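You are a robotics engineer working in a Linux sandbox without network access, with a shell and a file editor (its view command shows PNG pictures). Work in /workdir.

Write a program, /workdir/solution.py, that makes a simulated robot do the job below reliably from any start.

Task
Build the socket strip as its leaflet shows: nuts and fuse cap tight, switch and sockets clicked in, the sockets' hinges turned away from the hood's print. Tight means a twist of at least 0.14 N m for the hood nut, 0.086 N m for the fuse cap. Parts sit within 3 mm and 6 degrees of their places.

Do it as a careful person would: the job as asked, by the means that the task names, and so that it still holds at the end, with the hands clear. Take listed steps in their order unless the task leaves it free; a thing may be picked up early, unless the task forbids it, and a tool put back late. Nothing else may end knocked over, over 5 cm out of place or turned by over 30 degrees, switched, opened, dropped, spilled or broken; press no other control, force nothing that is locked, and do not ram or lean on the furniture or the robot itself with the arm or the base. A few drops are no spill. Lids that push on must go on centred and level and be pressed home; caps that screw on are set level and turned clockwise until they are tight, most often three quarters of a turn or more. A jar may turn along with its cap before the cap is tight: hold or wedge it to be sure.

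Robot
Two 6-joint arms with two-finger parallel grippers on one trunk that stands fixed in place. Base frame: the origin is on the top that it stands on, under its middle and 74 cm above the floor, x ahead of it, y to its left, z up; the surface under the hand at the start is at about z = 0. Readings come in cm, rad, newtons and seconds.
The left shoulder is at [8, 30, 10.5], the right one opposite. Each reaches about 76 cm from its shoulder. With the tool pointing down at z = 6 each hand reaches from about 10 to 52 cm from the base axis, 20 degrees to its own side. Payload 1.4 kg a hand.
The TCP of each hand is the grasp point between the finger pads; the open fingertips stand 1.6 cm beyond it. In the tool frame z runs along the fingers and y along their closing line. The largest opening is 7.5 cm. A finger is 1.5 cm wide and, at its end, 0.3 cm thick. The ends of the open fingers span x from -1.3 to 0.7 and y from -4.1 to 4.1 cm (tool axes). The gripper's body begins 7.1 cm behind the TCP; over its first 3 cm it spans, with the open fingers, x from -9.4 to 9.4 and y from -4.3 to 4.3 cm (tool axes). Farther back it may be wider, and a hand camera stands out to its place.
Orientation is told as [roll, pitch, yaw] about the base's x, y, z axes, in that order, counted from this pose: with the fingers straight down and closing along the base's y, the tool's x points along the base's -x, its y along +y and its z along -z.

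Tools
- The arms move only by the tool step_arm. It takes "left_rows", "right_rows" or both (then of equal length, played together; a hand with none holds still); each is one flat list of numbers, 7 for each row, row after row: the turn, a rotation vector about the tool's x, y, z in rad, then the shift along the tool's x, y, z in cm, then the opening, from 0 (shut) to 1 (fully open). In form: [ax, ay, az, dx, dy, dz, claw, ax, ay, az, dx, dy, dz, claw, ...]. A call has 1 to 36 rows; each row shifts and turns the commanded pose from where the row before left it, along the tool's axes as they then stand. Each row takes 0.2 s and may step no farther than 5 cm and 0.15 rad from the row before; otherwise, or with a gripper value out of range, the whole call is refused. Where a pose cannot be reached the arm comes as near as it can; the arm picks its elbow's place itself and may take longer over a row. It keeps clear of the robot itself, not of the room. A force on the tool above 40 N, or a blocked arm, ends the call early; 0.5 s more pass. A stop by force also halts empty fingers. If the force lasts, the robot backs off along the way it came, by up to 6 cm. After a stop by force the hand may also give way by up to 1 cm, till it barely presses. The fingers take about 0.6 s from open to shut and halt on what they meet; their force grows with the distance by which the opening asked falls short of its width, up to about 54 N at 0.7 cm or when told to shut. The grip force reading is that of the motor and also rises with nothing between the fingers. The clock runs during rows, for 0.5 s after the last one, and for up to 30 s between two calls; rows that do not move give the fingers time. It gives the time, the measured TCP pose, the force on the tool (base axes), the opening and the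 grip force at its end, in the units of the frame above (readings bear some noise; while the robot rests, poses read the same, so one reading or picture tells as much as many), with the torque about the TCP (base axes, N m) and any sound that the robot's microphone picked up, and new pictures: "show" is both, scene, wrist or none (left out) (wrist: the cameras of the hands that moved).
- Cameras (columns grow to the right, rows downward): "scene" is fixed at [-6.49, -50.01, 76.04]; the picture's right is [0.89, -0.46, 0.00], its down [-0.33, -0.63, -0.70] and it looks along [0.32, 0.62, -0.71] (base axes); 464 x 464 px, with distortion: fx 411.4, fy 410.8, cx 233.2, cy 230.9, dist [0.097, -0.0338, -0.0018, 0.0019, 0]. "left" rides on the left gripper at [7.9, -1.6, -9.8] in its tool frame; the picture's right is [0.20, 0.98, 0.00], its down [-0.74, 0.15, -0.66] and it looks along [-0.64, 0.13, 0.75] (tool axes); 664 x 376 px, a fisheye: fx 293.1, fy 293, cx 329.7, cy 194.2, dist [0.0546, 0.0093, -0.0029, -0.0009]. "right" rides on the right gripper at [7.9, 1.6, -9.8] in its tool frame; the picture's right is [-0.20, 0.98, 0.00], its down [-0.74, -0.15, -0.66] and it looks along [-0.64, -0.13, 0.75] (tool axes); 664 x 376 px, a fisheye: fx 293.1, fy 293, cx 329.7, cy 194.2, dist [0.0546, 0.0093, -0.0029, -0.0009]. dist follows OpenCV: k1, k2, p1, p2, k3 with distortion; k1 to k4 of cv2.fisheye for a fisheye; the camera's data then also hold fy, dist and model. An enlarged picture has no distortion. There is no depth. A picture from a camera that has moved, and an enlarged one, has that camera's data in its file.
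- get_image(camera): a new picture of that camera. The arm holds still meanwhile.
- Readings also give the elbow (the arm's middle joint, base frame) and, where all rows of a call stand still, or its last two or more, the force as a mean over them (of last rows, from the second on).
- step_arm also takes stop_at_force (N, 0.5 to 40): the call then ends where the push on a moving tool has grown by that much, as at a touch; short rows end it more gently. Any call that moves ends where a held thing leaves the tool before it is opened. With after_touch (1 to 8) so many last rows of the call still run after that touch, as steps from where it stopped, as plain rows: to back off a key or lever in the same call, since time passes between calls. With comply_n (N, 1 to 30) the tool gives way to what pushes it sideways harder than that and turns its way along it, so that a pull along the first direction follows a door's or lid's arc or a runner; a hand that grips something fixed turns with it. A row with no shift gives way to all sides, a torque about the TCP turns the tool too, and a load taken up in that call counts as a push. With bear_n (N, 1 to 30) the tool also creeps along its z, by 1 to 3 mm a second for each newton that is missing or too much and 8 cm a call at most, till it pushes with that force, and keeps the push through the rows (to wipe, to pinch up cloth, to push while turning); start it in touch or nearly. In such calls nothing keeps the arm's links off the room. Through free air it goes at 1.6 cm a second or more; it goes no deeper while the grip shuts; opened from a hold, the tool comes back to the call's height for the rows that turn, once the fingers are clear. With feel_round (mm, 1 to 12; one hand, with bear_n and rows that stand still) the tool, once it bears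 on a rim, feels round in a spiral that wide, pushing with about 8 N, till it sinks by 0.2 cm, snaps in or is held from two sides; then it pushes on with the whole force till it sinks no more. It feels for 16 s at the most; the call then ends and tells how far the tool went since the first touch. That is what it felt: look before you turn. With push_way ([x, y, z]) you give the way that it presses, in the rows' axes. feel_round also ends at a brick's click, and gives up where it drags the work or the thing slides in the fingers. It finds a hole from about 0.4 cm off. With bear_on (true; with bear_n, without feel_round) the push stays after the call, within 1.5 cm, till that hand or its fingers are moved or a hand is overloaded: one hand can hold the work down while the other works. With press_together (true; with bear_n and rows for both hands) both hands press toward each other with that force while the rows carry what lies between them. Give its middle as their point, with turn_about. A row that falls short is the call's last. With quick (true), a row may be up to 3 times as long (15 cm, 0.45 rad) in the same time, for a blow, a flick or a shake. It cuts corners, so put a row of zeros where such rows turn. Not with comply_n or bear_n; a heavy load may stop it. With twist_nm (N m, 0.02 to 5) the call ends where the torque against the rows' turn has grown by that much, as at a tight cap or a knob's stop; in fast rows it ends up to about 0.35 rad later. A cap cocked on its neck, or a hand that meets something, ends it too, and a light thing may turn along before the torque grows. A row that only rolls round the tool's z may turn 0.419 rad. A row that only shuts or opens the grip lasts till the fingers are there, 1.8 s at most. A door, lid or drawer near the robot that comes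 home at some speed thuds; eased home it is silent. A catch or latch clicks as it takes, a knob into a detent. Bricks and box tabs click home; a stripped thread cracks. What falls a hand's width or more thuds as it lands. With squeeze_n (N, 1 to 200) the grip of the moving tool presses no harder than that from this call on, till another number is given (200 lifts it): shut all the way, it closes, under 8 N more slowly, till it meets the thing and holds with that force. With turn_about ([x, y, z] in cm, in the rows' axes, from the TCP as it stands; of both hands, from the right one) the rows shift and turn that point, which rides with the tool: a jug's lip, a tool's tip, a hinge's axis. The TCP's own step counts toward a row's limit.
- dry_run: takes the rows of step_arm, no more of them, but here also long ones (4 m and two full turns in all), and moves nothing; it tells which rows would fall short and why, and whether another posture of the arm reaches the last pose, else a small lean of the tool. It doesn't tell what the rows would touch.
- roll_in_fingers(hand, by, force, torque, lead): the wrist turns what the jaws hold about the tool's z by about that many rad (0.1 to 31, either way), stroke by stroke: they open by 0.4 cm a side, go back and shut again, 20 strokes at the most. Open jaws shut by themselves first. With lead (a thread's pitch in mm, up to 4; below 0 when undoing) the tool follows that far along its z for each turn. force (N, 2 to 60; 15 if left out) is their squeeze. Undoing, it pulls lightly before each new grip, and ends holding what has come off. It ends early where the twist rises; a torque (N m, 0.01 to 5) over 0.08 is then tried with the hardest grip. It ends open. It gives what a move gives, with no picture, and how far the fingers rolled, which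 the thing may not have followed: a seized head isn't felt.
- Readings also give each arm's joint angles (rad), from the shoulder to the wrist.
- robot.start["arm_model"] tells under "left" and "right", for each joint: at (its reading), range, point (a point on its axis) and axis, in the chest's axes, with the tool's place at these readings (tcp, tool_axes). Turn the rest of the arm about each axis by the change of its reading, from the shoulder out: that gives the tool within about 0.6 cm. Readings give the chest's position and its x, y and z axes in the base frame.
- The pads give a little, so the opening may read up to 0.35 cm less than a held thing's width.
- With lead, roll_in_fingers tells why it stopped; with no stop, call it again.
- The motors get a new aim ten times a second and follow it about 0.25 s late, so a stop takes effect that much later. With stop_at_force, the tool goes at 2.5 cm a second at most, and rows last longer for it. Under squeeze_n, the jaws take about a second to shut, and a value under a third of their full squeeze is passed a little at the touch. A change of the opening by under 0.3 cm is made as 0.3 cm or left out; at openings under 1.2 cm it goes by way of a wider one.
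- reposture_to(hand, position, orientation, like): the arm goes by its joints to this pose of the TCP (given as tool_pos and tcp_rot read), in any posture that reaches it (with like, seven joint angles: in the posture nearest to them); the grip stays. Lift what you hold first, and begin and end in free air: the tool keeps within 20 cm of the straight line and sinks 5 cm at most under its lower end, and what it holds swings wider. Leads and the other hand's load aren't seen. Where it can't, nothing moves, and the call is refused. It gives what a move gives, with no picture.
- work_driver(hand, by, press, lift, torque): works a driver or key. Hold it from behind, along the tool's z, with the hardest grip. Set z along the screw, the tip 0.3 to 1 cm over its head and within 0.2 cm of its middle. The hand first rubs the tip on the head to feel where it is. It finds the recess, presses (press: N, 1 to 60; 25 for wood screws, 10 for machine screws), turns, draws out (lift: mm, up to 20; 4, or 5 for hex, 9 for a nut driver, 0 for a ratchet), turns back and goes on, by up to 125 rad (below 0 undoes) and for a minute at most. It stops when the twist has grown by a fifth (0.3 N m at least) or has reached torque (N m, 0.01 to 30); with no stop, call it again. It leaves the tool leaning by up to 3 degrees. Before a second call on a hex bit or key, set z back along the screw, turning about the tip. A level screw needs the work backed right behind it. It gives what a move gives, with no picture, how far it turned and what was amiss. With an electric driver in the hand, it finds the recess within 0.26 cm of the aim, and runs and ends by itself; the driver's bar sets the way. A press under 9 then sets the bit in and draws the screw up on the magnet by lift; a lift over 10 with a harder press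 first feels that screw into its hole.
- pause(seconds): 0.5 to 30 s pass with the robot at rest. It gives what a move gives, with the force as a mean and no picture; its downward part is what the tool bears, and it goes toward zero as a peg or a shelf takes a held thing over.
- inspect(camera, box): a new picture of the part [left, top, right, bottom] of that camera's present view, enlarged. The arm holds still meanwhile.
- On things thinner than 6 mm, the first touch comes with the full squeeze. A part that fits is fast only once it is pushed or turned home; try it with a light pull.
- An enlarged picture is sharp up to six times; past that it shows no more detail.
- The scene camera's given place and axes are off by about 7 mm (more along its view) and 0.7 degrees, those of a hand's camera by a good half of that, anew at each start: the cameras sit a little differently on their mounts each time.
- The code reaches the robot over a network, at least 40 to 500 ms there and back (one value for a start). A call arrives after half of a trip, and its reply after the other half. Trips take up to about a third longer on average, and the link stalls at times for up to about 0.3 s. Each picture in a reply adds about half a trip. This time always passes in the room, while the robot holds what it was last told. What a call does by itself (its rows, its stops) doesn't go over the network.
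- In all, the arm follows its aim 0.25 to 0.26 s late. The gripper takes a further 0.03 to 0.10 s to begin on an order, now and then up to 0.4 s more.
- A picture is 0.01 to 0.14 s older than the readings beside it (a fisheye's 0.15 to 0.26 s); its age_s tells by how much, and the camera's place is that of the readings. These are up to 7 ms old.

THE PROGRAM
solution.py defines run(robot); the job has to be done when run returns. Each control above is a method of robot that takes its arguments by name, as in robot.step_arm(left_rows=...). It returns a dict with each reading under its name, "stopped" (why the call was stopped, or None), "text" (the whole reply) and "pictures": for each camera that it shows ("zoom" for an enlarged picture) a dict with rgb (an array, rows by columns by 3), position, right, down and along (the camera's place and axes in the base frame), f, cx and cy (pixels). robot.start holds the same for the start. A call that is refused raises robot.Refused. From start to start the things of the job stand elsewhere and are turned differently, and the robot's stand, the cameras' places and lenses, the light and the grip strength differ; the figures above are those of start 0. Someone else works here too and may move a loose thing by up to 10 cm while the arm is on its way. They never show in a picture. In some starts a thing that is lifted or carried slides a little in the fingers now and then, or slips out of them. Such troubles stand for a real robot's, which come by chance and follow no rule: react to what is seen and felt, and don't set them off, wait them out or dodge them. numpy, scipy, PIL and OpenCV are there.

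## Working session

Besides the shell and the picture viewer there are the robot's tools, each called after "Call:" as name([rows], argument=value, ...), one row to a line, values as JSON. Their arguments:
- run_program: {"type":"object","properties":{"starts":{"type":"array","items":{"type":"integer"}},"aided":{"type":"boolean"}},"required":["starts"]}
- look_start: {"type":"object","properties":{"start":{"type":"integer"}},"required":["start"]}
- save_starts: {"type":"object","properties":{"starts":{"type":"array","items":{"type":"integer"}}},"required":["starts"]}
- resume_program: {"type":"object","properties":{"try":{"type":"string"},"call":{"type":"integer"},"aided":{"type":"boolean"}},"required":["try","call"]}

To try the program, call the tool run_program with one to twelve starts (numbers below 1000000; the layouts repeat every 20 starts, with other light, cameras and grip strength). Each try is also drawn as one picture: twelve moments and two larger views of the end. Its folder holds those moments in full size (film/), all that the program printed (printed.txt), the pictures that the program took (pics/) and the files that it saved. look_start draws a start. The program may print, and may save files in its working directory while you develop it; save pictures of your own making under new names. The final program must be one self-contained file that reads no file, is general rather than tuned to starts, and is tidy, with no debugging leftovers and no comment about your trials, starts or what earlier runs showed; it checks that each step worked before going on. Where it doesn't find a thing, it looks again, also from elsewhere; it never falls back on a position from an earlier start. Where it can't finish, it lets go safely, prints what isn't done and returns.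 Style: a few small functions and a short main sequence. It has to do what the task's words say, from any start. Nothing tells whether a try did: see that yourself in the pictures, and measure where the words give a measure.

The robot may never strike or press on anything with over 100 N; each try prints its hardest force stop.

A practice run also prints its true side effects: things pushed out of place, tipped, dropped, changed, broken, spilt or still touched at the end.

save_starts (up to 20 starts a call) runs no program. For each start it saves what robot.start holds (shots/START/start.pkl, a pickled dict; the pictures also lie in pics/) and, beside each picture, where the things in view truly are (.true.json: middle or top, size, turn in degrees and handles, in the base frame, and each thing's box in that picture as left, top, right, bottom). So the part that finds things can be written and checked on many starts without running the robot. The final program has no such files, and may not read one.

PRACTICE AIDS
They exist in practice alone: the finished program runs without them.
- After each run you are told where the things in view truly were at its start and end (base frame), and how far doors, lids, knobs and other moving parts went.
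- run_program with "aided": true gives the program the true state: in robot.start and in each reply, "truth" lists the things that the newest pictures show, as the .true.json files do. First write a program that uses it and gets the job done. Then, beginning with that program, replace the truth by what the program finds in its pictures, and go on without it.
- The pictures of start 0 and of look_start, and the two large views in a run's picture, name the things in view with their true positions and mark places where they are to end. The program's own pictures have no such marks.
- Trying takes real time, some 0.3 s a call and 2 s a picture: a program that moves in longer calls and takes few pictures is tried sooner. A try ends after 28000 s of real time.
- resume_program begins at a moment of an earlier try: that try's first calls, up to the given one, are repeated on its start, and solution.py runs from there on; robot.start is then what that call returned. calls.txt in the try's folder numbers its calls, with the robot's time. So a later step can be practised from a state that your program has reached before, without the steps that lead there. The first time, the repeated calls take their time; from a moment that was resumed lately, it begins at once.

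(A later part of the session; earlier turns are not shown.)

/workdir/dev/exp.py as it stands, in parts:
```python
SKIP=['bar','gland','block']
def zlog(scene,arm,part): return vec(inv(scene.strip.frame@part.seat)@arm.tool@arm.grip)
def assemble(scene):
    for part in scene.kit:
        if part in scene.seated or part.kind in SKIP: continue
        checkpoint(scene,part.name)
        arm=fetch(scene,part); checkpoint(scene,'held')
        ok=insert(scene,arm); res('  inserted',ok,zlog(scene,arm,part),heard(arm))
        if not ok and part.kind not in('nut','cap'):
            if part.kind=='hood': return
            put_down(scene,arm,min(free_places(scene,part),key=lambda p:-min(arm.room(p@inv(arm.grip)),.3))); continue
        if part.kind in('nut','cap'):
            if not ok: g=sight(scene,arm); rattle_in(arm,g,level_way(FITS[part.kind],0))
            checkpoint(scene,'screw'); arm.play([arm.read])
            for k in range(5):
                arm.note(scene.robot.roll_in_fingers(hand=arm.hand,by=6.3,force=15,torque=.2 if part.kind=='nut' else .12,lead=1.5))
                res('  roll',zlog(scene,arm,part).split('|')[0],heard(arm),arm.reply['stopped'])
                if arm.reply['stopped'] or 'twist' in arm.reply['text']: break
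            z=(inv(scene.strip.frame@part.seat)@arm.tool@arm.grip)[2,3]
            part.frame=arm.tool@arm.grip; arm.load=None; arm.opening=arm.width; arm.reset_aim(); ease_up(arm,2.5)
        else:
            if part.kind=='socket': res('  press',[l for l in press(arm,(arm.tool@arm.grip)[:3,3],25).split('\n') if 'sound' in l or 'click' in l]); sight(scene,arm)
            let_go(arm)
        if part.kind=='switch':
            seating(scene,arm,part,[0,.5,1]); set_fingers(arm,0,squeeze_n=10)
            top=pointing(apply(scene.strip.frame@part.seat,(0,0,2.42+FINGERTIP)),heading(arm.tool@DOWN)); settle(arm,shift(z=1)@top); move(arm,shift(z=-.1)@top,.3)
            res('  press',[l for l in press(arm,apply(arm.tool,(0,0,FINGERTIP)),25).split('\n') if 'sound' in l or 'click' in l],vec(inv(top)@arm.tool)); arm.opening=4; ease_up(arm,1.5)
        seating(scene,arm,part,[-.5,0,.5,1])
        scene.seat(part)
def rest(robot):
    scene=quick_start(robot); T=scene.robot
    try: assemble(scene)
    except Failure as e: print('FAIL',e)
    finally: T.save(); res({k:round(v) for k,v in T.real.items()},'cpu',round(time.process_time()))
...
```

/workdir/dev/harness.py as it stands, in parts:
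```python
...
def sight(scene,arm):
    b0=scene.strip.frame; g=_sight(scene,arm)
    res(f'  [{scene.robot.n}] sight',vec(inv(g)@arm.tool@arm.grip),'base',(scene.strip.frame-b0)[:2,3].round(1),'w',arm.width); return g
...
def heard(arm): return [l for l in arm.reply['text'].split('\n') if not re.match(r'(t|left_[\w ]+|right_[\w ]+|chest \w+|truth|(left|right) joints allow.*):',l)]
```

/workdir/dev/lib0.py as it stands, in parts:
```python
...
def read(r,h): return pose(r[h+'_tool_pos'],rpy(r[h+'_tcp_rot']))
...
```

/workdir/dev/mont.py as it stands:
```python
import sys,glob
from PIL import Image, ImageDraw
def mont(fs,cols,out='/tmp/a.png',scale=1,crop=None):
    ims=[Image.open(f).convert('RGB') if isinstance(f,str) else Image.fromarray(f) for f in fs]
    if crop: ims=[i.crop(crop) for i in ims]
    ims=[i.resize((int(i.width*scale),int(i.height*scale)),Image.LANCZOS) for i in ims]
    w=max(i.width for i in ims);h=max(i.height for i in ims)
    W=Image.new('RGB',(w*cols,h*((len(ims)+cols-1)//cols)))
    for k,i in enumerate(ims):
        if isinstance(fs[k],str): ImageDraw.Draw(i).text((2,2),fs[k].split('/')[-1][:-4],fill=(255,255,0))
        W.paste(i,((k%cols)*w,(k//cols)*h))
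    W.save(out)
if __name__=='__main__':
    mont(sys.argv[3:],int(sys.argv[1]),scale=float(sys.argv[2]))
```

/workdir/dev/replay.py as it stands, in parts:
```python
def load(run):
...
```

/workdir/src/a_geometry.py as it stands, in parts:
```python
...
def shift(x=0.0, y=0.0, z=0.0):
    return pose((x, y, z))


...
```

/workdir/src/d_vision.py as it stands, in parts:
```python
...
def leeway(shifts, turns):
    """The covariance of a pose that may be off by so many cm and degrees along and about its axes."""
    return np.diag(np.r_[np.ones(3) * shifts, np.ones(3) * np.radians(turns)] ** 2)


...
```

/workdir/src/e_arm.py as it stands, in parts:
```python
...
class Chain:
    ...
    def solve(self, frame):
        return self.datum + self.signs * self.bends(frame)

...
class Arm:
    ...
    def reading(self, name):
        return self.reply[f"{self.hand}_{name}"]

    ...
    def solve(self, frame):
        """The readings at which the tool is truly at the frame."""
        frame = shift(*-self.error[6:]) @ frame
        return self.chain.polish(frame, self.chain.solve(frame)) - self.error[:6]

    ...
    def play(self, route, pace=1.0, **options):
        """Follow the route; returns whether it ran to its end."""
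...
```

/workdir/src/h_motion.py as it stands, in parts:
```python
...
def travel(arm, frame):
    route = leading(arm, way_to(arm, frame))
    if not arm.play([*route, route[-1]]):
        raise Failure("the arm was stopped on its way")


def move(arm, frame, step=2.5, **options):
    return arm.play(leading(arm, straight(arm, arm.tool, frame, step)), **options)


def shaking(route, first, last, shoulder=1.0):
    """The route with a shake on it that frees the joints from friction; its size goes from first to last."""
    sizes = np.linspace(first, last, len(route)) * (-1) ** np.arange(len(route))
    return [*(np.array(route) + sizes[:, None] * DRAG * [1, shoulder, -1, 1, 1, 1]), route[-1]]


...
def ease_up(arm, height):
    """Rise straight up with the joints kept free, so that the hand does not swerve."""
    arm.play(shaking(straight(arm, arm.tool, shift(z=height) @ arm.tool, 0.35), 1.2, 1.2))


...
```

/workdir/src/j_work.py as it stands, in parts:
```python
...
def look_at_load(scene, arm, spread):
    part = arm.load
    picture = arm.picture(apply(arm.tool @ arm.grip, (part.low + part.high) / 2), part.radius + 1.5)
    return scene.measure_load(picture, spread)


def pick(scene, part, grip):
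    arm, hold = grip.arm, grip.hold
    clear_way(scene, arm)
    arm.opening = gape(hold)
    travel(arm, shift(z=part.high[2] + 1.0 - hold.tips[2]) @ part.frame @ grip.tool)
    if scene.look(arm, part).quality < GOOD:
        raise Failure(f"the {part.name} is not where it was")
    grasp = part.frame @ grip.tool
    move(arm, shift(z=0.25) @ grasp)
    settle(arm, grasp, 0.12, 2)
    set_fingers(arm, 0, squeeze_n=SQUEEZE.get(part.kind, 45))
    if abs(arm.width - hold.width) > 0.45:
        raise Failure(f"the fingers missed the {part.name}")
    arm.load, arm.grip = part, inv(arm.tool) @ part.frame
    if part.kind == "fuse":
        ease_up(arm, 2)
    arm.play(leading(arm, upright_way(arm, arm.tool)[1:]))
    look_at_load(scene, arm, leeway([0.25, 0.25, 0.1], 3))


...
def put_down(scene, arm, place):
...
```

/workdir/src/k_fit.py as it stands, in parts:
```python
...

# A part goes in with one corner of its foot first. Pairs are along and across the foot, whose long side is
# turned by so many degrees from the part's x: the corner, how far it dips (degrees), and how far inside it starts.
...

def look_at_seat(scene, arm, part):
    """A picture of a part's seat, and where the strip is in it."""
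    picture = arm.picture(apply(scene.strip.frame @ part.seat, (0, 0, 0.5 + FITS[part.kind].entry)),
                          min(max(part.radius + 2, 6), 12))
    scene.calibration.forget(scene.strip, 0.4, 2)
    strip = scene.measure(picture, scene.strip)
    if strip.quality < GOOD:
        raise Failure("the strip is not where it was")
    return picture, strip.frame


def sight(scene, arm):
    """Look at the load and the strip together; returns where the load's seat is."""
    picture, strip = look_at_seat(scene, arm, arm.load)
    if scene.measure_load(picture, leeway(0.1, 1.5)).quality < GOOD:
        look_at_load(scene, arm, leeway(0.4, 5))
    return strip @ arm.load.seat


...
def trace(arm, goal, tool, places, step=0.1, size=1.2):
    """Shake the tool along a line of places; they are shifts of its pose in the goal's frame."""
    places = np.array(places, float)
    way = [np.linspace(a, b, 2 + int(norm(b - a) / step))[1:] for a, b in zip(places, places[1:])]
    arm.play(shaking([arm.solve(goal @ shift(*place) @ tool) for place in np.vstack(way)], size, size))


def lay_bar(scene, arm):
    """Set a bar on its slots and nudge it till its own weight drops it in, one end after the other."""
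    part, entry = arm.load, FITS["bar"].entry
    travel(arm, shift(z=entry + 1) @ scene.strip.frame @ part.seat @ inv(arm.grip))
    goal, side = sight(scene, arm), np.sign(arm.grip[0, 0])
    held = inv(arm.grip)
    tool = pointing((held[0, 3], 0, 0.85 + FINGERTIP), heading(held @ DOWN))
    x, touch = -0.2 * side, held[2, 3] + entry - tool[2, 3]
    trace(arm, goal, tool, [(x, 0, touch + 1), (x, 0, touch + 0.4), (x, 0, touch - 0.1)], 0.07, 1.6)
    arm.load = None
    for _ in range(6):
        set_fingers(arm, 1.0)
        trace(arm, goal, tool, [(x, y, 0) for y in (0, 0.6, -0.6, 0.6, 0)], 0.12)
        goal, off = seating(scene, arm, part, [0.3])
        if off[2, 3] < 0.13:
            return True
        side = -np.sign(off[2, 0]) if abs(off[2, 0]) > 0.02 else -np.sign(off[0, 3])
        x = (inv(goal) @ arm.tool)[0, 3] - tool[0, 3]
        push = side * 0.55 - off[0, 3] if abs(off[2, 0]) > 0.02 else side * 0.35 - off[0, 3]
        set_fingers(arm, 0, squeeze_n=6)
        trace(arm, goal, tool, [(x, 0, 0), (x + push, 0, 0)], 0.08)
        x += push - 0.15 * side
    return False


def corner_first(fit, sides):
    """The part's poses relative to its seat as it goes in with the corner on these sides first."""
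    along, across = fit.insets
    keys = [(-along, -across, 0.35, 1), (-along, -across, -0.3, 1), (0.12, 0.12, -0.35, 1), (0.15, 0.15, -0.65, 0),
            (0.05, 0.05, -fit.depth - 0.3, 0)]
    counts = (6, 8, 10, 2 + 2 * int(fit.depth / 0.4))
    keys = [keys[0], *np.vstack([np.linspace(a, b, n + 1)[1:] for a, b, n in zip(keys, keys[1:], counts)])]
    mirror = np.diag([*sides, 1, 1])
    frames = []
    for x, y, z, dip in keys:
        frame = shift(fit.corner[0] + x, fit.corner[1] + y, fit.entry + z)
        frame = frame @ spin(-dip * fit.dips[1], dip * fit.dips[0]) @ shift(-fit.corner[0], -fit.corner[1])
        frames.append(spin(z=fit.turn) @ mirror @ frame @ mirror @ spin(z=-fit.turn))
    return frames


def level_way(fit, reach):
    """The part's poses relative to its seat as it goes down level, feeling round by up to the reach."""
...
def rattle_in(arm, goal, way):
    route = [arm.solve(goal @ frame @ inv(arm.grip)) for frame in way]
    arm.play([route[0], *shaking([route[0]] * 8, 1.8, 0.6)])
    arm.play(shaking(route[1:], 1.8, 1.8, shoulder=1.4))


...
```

```bash
cd /workdir && python3 - <<'EOF'
s=open('src/k_fit.py').read()
a=s.index("# A part goes in"); b=s.index("def look_at_seat")
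s=s[:a]+'''# Heights over the seat at which a part first meets it and at which it is let go, and the spacing of trial spots.
Fitting = namedtuple("Fitting", "entry rest spacing")
FITS = {"bar": Fitting(0.58, 0, 0), "gland": Fitting(1.8, 0, 0.06), "block": Fitting(0.5, 0, 0.06),
        "hood": Fitting(1.9, 0, 0.1), "nut": Fitting(1.7, 0, 0.08), "fuse": Fitting(3.03, 2.0, 0.06),
        "cap": Fitting(0.93, 0, 0.08), "switch": Fitting(1.78, 0.7, 0.06), "socket": Fitting(2.2, 0, 0.07)}


'''+s[b:]
s=s.replace("leeway(0.1, 1.5)).quality","leeway(0.1, [0.5, 0.5, 1.5])).quality")
s=s.replace("if off[2, 3] < 0.13:","if off[2, 3] < 0.36 and abs(off[2, 0]) < 0.024 and abs(off[0, 3]) < 0.15:").replace("abs(off[2, 0]) > 0.02 ","abs(off[2, 0]) > 0.024 ")
a=s.index("def corner_first")
s=s[:a]+'''def hover(scene, arm):
    """Bring the load over its seat; returns where that is. The hood is sighted from aside, as it hides the strip."""
    part, entry = arm.load, FITS[arm.load.kind].entry
    over = shift(z=entry + 1) @ scene.strip.frame @ part.seat @ inv(arm.grip)
    if part.kind != "hood":
        travel(arm, over)
        return sight(scene, arm)
    side = scene.strip.frame[:3, 1] * np.sign(scene.strip.frame[:3, 1] @ (arm.chain.foot - over[:3, 3]))
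    travel(arm, shift(*8 * side + [0, 0, 3.5]) @ over)
    goal = sight(scene, arm)
    move(arm, shift(z=6.2) @ goal @ inv(arm.grip))
    trace(arm, goal, inv(arm.grip), [(0, 0, 6.2), (0, 0, entry + 0.5)], 0.3)
    return goal


def peck(arm, goal, spot, top, bottom):
    """Come down on a spot of the goal with the load; returns where it has got to."""
    heights = [top] * 5 + list(np.linspace(top, bottom, 8)[1:])
    arm.play(shaking([arm.solve(goal @ shift(*spot, z) @ inv(arm.grip)) for z in heights], 1.8, 1.1))
    return (inv(goal) @ arm.tool @ arm.grip)[:3, 3]


def insert(scene, arm):
    """Try spot after spot with the load till it has sunk into its seat; returns whether it has."""
    part, fit = arm.load, FITS[arm.load.kind]
    goal = hover(scene, arm)
    middle, height, misses = np.zeros(2), fit.entry, 0
    for count in range(24):
        spot = middle + fit.spacing * np.sqrt(misses) * np.array([np.cos(2.4 * misses), np.sin(2.4 * misses)])
        top = height + (0.3 if misses or not count else 0)
        *place, reached = peck(arm, goal, spot, top, max(height - 0.7, fit.rest - 0.35))
        if reached < fit.rest + 0.22:
            return True
        misses += 1
        if reached < height - 0.33:
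            middle, height, misses = np.array(place), reached, 0
        elif misses % 5 == 0 and part.kind != "hood":
            goal = sight(scene, arm)
        if misses > MISSES.get(part.kind, 16):
            break
    return False
MISSES = {"nut": 7, "cap": 7, "socket": 9}
'''
s=s.replace("""    travel(arm, shift(z=entry + 1) @ scene.strip.frame @ part.seat @ inv(arm.grip))
    goal, side = sight(scene, arm), np""","    goal, side = hover(scene, arm), np")
open('src/k_fit.py','w').write(s)
s=open('src/j_work.py').read()
s=s.replace("look_at_load(scene, arm, leeway([0.25, 0.25, 0.1], 3))","look_at_load(scene, arm, leeway([0.25, 0.25, 0.1], [1, 1, 3]))")
open('src/j_work.py','w').write(s)
s=open('dev/harness.py').read()
s+='''_peck=peck
def peck(arm,goal,spot,top,bottom):
    p=_peck(arm,goal,spot,top,bottom); print('%+.0f%+.0f:%.0f/%.0f%s'%(*p*100,arm.reading('ft_force')[2],heard(arm) or ''),end=' ',file=open('res.txt','a')); return p
'''
open('dev/harness.py','w').write(s)
s=open('dev/exp.py').read()
s=s.replace("SKIP=['bar','gland','block']","SKIP=['bar']").replace("            if not ok: g=sight(scene,arm); rattle_in(arm,g,level_way(FITS[part.kind],0))\n","            if not ok: g=sight(scene,arm); peck(arm,g,(0,0),FITS[part.kind].entry+.3,FITS[part.kind].entry-.7); sight(scene,arm)\n")
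s=s.replace("if not ok and part.kind not in('nut','cap'):","if not ok and part.kind not in('nut','cap','socket'):")
s=s.replace("            put_down(scene,arm,min(","            ease_up(arm,1); put_down(scene,arm,min(")
open('dev/exp.py','w').write(s)
EOF
cat > solution.py <<'EOF'
exec(open('/workdir/dev/prod.py').read()); exec(open('/workdir/dev/harness.py').read())
exec(open('/workdir/dev/exp.py').read())
def run(robot):
    y=[t for t in robot.start['truth'] if t['name']=='strip base'][0]['centre'][1]
    if y>18: SKIP.extend(['gland','block'])
    rest(robot)
EOF
python3 -c "exec(open('solution.py').read())"
```

```text
(no output)
```

Call:
run_program(starts=[4,6,1,3], aided=true)

```text
start 4: the program ran to its end; ended at 91 s after 45 calls; force stops 0; side effects: none; picture: runs/027_start4/film.png
truly, at the start (base frame, cm): strip base middle [31.8, 21.9, 2.9], turned -103.0 degrees; brown bus bar middle [28.2, 44.5, 0.7], turned -4.0 degrees; green bus bar middle [53.3, 39.6, 0.7], turned -93.0 degrees; blue bus bar middle [28.6, 40.4, 0.7], turned 1.0 degrees; terminal block middle [52.4, 25.7, 0.8], turned -65.0 degrees; strip gland middle [48.0, 43.9, 1.2], turned -70.0 degrees; strip hood middle [44.7, 21.4, 1.9], turned -89.0 degrees; cartridge fuse middle [41.0, 44.7, 2.0], turned -91.0 degrees; hood nut middle [19.3, -7.3, 0.6], turned -107.0 degrees; hood nut middle [49.8, 1.3, 0.6], turned 76.0 degrees; snap-in socket middle [24.6, 0.0, 1.8], turned 76.0 degrees; snap-in socket middle [15.8, 3.5, 1.8], turned 177.0 degrees; snap-in socket middle [40.1, -8.3, 1.8], turned 71.0 degrees; rocker switch middle [10.0, 43.6, 1.4], turned -172.0 degrees; fuse cap middle [53.6, 12.9, 0.8], turned -38.0 degrees; rail nut middle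 [40.3, -20.5, 0.9], turned -90.0 degrees
truly, at the end (base frame, cm): strip base middle [31.3, 21.9, 2.9], turned -103.0 degrees; brown bus bar middle [28.2, 44.5, 0.7], turned -4.0 degrees; green bus bar middle [53.3, 39.6, 0.7], turned -93.0 degrees; blue bus bar middle [28.6, 40.4, 0.7], turned 1.0 degrees; terminal block middle [52.4, 25.7, 0.8], turned -65.0 degrees; strip gland middle [48.0, 43.9, 1.2], turned -70.0 degrees; strip hood middle [31.3, 21.9, 2.2], turned -103.0 degrees; cartridge fuse middle [41.0, 44.7, 2.0], turned -91.0 degrees; hood nut middle [19.3, -7.3, 0.6], turned -107.0 degrees; hood nut middle [49.8, 1.3, 0.6], turned 76.0 degrees; snap-in socket middle [24.6, 0.0, 1.8], turned 76.0 degrees; snap-in socket middle [15.8, 3.5, 1.8], turned 177.0 degrees; snap-in socket middle [40.1, -8.3, 1.8], turned 71.0 degrees; rocker switch middle [10.0, 43.6, 1.4], turned -172.0 degrees; fuse cap middle [53.6, 12.9, 0.8], turned -38.0 degrees; socket lid middle [24.8, -0.1, 3.5], turned to -0.0 degrees (shut 0.0, open 115.0)
truly, parts that move: socket lid turns from 0 (shut) to 115 (open) degrees: -0 at the start, -0 to -0 on the way, -0 at the end
FAIL the nut is not where it was

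start 6: the program ran to its end; ended at 78 s after 38 calls; force stops 0; side effects: none; picture: runs/027_start6/film.png
truly, at the start (base frame, cm): strip base middle [31.9, 11.2, 2.9], turned -87.0 degrees; brown bus bar middle [28.0, 37.7, 0.7], turned -1.0 degrees; green bus bar middle [39.0, 40.6, 0.7], turned 88.0 degrees; blue bus bar middle [29.3, 32.2, 0.7], turned 14.0 degrees; terminal block middle [15.5, 35.4, 0.8], turned -38.0 degrees; strip gland middle [21.9, 5.5, 1.2], turned -63.0 degrees; strip hood middle [44.0, 9.6, 1.9], turned -87.0 degrees; cartridge fuse middle [52.5, 27.8, 2.0], turned -108.0 degrees; hood nut middle [19.7, 11.4, 0.6], turned -116.0 degrees; hood nut middle [15.7, 7.1, 0.6], turned -82.0 degrees; snap-in socket middle [23.2, -12.1, 1.8], turned 94.0 degrees; snap-in socket middle [14.9, -15.2, 1.8], turned 106.0 degrees; snap-in socket middle [39.4, -12.9, 1.8], turned 83.0 degrees; rocker switch middle [21.2, 24.5, 1.4], turned -131.0 degrees; fuse cap middle [21.0, -3.8, 0.8], turned 26.0 degrees; rail nut middle [40.3, -30.5, 0.9], turned -90.0 degrees
truly, at the end (base frame, cm): strip base middle [31.8, 11.1, 2.9], turned -87.0 degrees; brown bus bar middle [28.0, 37.7, 0.7], turned -1.0 degrees; green bus bar middle [39.0, 40.6, 0.7], turned 88.0 degrees; blue bus bar middle [29.3, 32.2, 0.7], turned 14.0 degrees; terminal block middle [15.5, 35.4, 0.8], turned -38.0 degrees; strip gland middle [30.9, 27.5, 1.5], turned -177.0 degrees; strip hood middle [44.0, 9.6, 1.9], turned -87.0 degrees; cartridge fuse middle [52.5, 27.8, 2.0], turned -108.0 degrees; hood nut middle [19.7, 11.4, 0.6], turned -116.0 degrees; hood nut middle [15.7, 7.1, 0.6], turned -82.0 degrees; snap-in socket middle [23.2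, -12.1, 1.8], turned 94.0 degrees; snap-in socket middle [39.4, -12.9, 1.8], turned 83.0 degrees; rocker switch middle [21.2, 24.5, 1.4], turned -131.0 degrees; fuse cap middle [21.0, -3.8, 0.8], turned 26.0 degrees; scrap tray middle [22.8, 52.0, 1.8], turned -90.0 degrees; mounting rail middle [29.8, -37.0, 0.4], turned 0.0 degrees
truly, parts that move: socket lid turns from 0 (shut) to 115 (open) degrees: -0 at the start, -0 to -0 on the way, -0 at the end
FAIL the arm was stopped on its way

start 1: the program ran to its end; ended at 354 s after 126 calls; force stops 0; side effects: none; picture: runs/027_start1/film.png
truly, at the start (base frame, cm): strip base middle [33.9, 15.4, 2.9], turned -88.0 degrees; brown bus bar middle [21.5, 36.0, 0.7], turned 18.0 degrees; green bus bar middle [49.4, 41.6, 0.7], turned 160.0 degrees; blue bus bar middle [29.7, 41.6, 0.7], turned -176.0 degrees; terminal block middle [24.0, 21.5, 0.8], turned 105.0 degrees; strip gland middle [21.6, 5.7, 1.2], turned 4.0 degrees; strip hood middle [43.3, 11.5, 1.9], turned -90.0 degrees; cartridge fuse middle [52.4, 21.5, 2.0], turned -77.0 degrees; hood nut middle [10.4, 2.7, 0.6], turned -179.0 degrees; hood nut middle [15.5, 17.1, 0.6], turned 116.0 degrees; snap-in socket middle [41.2, -11.9, 1.8], turned 130.0 degrees; snap-in socket middle [27.1, -16.4, 1.8], turned -16.0 degrees; snap-in socket middle [50.6, 14.0, 1.8], turned 14.0 degrees; rocker switch middle [30.5, -9.0, 1.4], turned 12.0 degrees; fuse cap middle [51.7, -5.8, 0.8], turned -51.0 degrees; rail nut middle [40.3, -30.5, 0.9], turned -90.0 degrees
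truly, at the end (base frame, cm): strip base middle [30.8, 17.2, 2.9], turned -94.0 degrees; brown bus bar middle [21.5, 36.0, 0.7], turned 18.0 degrees; green bus bar middle [49.4, 41.6, 0.7], turned 160.0 degrees; blue bus bar middle [29.7, 41.6, 0.7], turned -176.0 degrees; terminal block middle [17.5, -12.5, 0.8], turned 1.0 degrees; strip gland middle [31.8, 33.6, 1.5], turned 176.0 degrees; strip hood middle [30.8, 17.2, 2.2], turned -94.0 degrees; cartridge fuse middle [52.4, 21.5, 2.0], turned -77.0 degrees; hood nut middle [31.6, 30.2, 5.1], turned 144.0 degrees; hood nut middle [15.5, 17.1, 0.6], turned 116.0 degrees; snap-in socket middle [41.2, -11.9, 1.8], turned 130.0 degrees; snap-in socket middle [27.1, -16.4, 1.8], turned -16.0 degrees; snap-in socket middle [50.6, 14.0, 1.8], turned 14.0 degrees; rocker switch middle [30.5, -9.0, 1.4], turned 12.0 degrees; fuse cap middle [51.7, -5.8, 0.8], turned -51.0 degrees; mounting rail middle [29.8, -37.0, 0.4], turned 0.0 degrees
truly, parts that move: socket lid turns from 0 (shut) to 115 (open) degrees: -0 at the start, -0 to -0 on the way, -0 at the end
FAIL the strip is not where it was

start 3: the program ran to its end; ended at 82 s after 42 calls; force stops 0; side effects: none; picture: runs/027_start3/film.png
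truly, at the start (base frame, cm): strip base middle [33.1, 19.3, 2.9], turned -86.0 degrees; brown bus bar middle [18.1, 44.5, 0.7], turned -2.0 degrees; green bus bar middle [17.8, 38.0, 0.7], turned 174.0 degrees; blue bus bar middle [39.7, 39.6, 0.7], turned 174.0 degrees; strip gland middle [48.9, 45.3, 1.2], turned 42.0 degrees; strip hood middle [45.4, 18.4, 1.9], turned -78.0 degrees; cartridge fuse middle [31.7, 45.0, 2.0], turned -99.0 degrees; hood nut middle [16.0, 21.2, 0.6], turned 15.0 degrees; hood nut middle [33.1, -2.4, 0.6], turned 57.0 degrees; snap-in socket middle [18.3, 9.2, 1.8], turned -19.0 degrees; snap-in socket middle [23.8, -5.3, 1.8], turned -88.0 degrees; snap-in socket middle [50.8, -7.2, 1.8], turned -151.0 degrees; rocker switch middle [22.7, 19.9, 1.4], turned -73.0 degrees; fuse cap middle [10.0, -0.8, 0.8], turned -109.0 degrees; rail nut middle [40.3, -20.5, 0.9], turned -90.0 degrees; cover nut middle [46.3, -23.5, 0.7], turned -90.0 degrees
truly, at the end (base frame, cm): strip base middle [33.0, 19.3, 2.9], turned -87.0 degrees; brown bus bar middle [18.1, 44.5, 0.7], turned -2.0 degrees; green bus bar middle [17.8, 38.0, 0.7], turned 174.0 degrees; blue bus bar middle [39.7, 39.6, 0.7], turned 174.0 degrees; strip gland middle [48.9, 45.3, 1.2], turned 42.0 degrees; strip hood middle [33.0, 19.3, 2.2], turned -87.0 degrees; cartridge fuse middle [31.7, 45.0, 2.0], turned -99.0 degrees; hood nut middle [33.1, -2.4, 0.6], turned 57.0 degrees; snap-in socket middle [18.3, 9.2, 1.8], turned -19.0 degrees; snap-in socket middle [23.8, -5.3, 1.8], turned -88.0 degrees; snap-in socket middle [50.8, -7.2, 1.8], turned -151.0 degrees; rocker switch middle [22.7, 19.9, 1.4], turned -73.0 degrees; fuse cap middle [10.0, -0.8, 0.8],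 turned -109.0 degrees; socket lid middle [18.3, 9.0, 3.5], turned to -0.0 degrees (shut 0.0, open 115.0); mounting rail middle [29.8, -27.0, 0.4], turned 0.0 degrees; breaker box base middle [27.9, -44.0, 4.0], turned -90.0 degrees
truly, parts that move: socket lid turns from 0 (shut) to 115 (open) degrees: -0 at the start, -0 to -0 on the way, -0 at the end
FAIL the strip is not where it was
```

```bash
cd /workdir; for s in 4 6 1 3; do echo == $s; cat runs/027_start$s/res.txt | cut -c1-420; done
```

```text
== 4
[17] pick hood left cost 0.9 yaw 180 tilt 0 to [32. 22.]
   grip off (+10 +1 +4|+0.3 -0.2 -0.2) w 5.97
  [25] sight (+6 -821 +617|-0.4 -0.4 -0.0) base [ 0. -0.] w 5.97
-1-6:125/0 -18-6:105/4 -21+1:100/3 -5-28:59/-2 +1-27:29/2 -10-26:32/4 -3-37:28/1 -1-31:32/2 -22-38:33/3 +21-37:17/2   inserted True (+21 -37 +17|-0.0 -0.5 +0.2) []
  [41] seating (+20 -15 +19|+0.1 -0.2 -1.2) base [-0.2  0.1] tool (+12 -29 +462
[42] pick nut left cost 0.9 yaw 300 tilt 0 to [34. 35.]
{'reposture_to': 2, 'step_arm': 119, 'inspect': 21, 'get_image': 1, 'dry_run': 2} cpu 6
== 6
[17] pick gland left cost 0.7 yaw 0 tilt 0 to [31. 26.]
   grip off (-6 +0 +16|+0.1 +0.8 -0.1) w 2.66
  [26] sight (+6 +17 +282|-0.1 +0.3 -0.0) base [-0.1 -0.1] w 2.66
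+9+14:180/7 +0+10:179/6 -3-7:128/0 +2-9:69/-0 -4-8:3/1   inserted True (-3 -8 -0|-0.1 +0.0 +0.0) []
  [35] seating (-4 +8 +0|+1.1 -1.1 +1.0) base [-0.1 -0.1] tool (-222 -18 +298
[36] pick block left cost 1.1 yaw 0 tilt 0 to [32. 17.]
{'reposture_to': 4, 'step_arm': 76, 'inspect': 21, 'get_image': 2, 'dry_run': 2} cpu 4
== 1
[17] pick gland left cost 0.8 yaw 180 tilt 0 to [34. 30.]
   grip off (-12 -0 +0|-0.4 +1.1 +0.1) w 2.63
  [25] sight (-2 +4 +296|-0.1 -0.1 -0.7) base [-0.1  0. ] w 2.63
-5+2:139/1 -4+2:78/1 -2+1:29/-0 -4+1:1/4   inserted True (-4 +1 -4|+0.1 +0.1 -0.2) []
  [33] seating (-4 +4 +3|-0.0 -1.2 +0.2) base [-0.1 -0. ] tool (-140 -14 +283
[34] pick block left cost 1.0 yaw 180 tilt 0 to [34. 22.]
   grip off (-11 -3 -17|-0.7 +2.1 +0.3) w 3.7
  [43] sight (-10 +34 +137|+0.7 -0.2 -0.2) base [ 0.1 -0. ] w 3.7
-9-6:27/4 -8-4:28/3 -3-12:33/3 -1+1:31/4 -19-16:31/4   [49] sight (-9 -24 +40|-0.2 -0.2 -0.3) base [-0.1 -0.1] w 3.7
-3-20:41/5 -8+18:40/5 -12-16:43/5 +11-0:39/5 -15-3:39/3   [55] sight (-8 -2 +35|-0.2 -0.0 +0.0) base [-0.  -0.1] w 3.7
+6-20:37/4 +6+11:40/4 -14-17:37/4 +14-14:38/5 -17+9:36/4   [61] sight (-16 +9 +38|+0.1 -0.0 +0.0) base [-0. -0.] w 3.7
-10-18:36/4 +9+5:37/4   inserted False (+9 +6 +36|-0.4 +0.4 -0.1) []
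[70] pick hood left cost 1.0 yaw 0 tilt 0 to [34. 15.]
   grip off (-8 +2 +5|+0.6 +0.1 -0.0) w 5.98
  [79] sight (-22 -810 +564|-0.9 +0.9 -0.0) base [ 0.1 -0. ] w 5.98
+0-8:195/4 -10+3:141/0 -0-2:79/1 -8-7:54/3 -7-8:54/4 +5-16:57/5 +16-1:43/1 +29+2:27/6 -2+3:-2/2   inserted True (-2 +3 -1|+0.2 +0.0 +0.3) []
  [94] seating (-5 +1 +1|+0.3 +0.1 -0.1) base [0. 0.] tool (-3 -9 +423
[97] pick nut left cost 0.8 yaw 150 tilt 0 to [34. 28.]
   grip off (-2 -3 +6|-0.2 -0.4 +1.6) w 2.02
  [106] sight (+1 -15 +247|-0.9 +0.1 -0.8) base [-0.1  0.1] w 2.02
-5+2:141/2 -14+2:104/-1 -14+0:50/1 -19-15:28/5 -31-20:31/3 -30-33:30/3 -25-15:27/4 -40-29:29/2   [115] sight (-22 +8 +27|-0.7 +0.1 -0.7) base [-0.3 -0.1] w 2.02
-19-37:29/5 -29-15:30/4 -42-53:28/4   inserted False (-42 -56 +27|-0.2 +0.3 +0.1) []
  [119] sight (-22 +9 +27|-0.7 +0.2 -1.0) base [-0.3 -0.1] w 2.02
-23-20:98/1   [121] sight (-19 +8 +30|-1.2 -0.8 -0.6) base [-0.1 -0.1] w 2.02
  roll (+58 -30 -32 ['fingers rolled: 3.526', 'strokes: 4', 'stopped: the grip shut on nothing'] the grip shut on nothing
{'reposture_to': 5, 'step_arm': 396, 'inspect': 56, 'get_image': 1, 'dry_run': 6, 'roll_in_fingers': 91} cpu 15
== 3
[17] pick hood left cost 1.1 yaw 0 tilt 0 to [33. 19.]
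   grip off (+12 +2 +7|+0.5 -0.1 -0.2) w 5.98
  [26] sight (-50 -808 +576|-1.0 +1.1 -0.0) base [ 0.  -0.3] w 5.98
+3-2:199/5 -6+1:198/4 +4-9:194/4 +6+1:114/-2 +3+2:62/1 +5+7:59/5 +9+14:32/4 +10-5:30/4 +18+2:31/2 -19+0:16/2   inserted True (-19 +1 +15|-0.0 +0.1 -0.1) []
{'reposture_to': 2, 'step_arm': 104, 'inspect': 19, 'get_image': 1, 'dry_run': 1} cpu 4
```

```bash
cd /workdir && tail -7 runs/027_start1/trace.txt | cut -c1-330; tail -4 runs/027_start6/trace.txt | cut -c1-400;  tail -4 runs/027_start4/trace.txt | cut -c1-200; ls runs/027_start1/film; python3 dev/mont.py 3 0.7 runs/027_start1/fit0106.jpg runs/027_start1/fit0121.jpg $(ls runs/027_start1/fit* | tail -1) $(ls runs/027_start4/fit* | tail -2) runs/027_start1/fit0055.jpg
```

```text
[121]   fit nut q=0.54 n=72 d=[ 0.02 -0.    0.03] [-0.1 -0.1  0.1]
[121] CHECKPOINT screw
[122] step_arm {'left_rows': 1} t 276.7 [31.94, 28.24, 6.89] F [1.0, -1.1, -0.3] w 2.02 left joints allow a turn about the tool's z of: [3.84, -0.524]
[123] roll_in_fingers {'hand': 'left', 'by': 6.3, 'force': 15, 'torque': 0.2, 'lead': 1.5} t 350.0 [32.42, 27.13, 5.98] F [-1.3, -0.3, 0.8] w 1.3 left_mean force: [-0.85, 0.0, 1.05] | right_mean force: [-0.5, 0.23, -0.29] | fingers rolled: 3.526 | strokes: 4 | stopped: the grip shut on nothing
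[124] reposture_to {'hand': 'left', 'position': [32.42, 27.13, 5.98], 'orientation': [-0.021, 0.046, -2.338]} t 350.9 [32.42, 27.1, 5.99] F [-1.0, 0.2, -0.2] w 1.26 
[125] step_arm {'left_rows': 9} t 353.5 [32.34, 27.15, 8.24] F [-1.8, 0.6, -1.0] w 1.34 left joints allow a turn about the tool's z of: [0.0, -4.363]
[126]   fit base q=0.06 n=381 d=[-1.1  -1.37 -0.11] [-0.3 -0.1 -3.7]
[35]   fit gland q=0.21 n=209 d=[-0.3  -0.09  0.07] [-1.7 -0.8  3.3]
[35] CHECKPOINT block
[37] step_arm {'left_rows': 14} t 76.5 [15.69, 34.75, 7.0] F [-1.4, -1.4, -1.5] w 5.14 left joints allow a turn about the tool's z of: [0.524, -0.524] | stops so far: 1 | stopped in row 13 (left hand): the arm was blocked (arm near the robot's body); the commanded pose is now the measured one
[38] reposture_to {'hand': 'left', 'position': [15.69, 34.75, 7.0], 'orientation': [-0.08, 0.017, -0.682]} t 77.5 [15.73, 34.75, 6.98] F [0.4, -0.2, 0.2] w 5.14 stops so far: 1
[41] CHECKPOINT nut
[43] step_arm {'left_rows': 36} t 89.3 [19.88, -6.33, 7.18] F [1.3, 0.1, 2.4] w 3.55 left joints allow a turn about the tool's z of: [0.349, -3.665]
[44] step_arm {'left_rows': 3} t 90.5 [19.76, -6.06, 3.52] F [0.3, -0.8, 1.5] w 3.55 left joints allow a turn about the tool's z of: [0.349, -3.665]
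[45]   fit nut q=0.37 n=242 d=[ 0.52 -0.05  0.7 ] [-1.3 -1.4  0.6]
00_0s.png
01_16s.png
02_33s.png
03_57s.png
04_76s.png
05_95s.png
06_123s.png
07_148s.png
08_180s.png
09_212s.png
10_249s.png
11_354s.png
```

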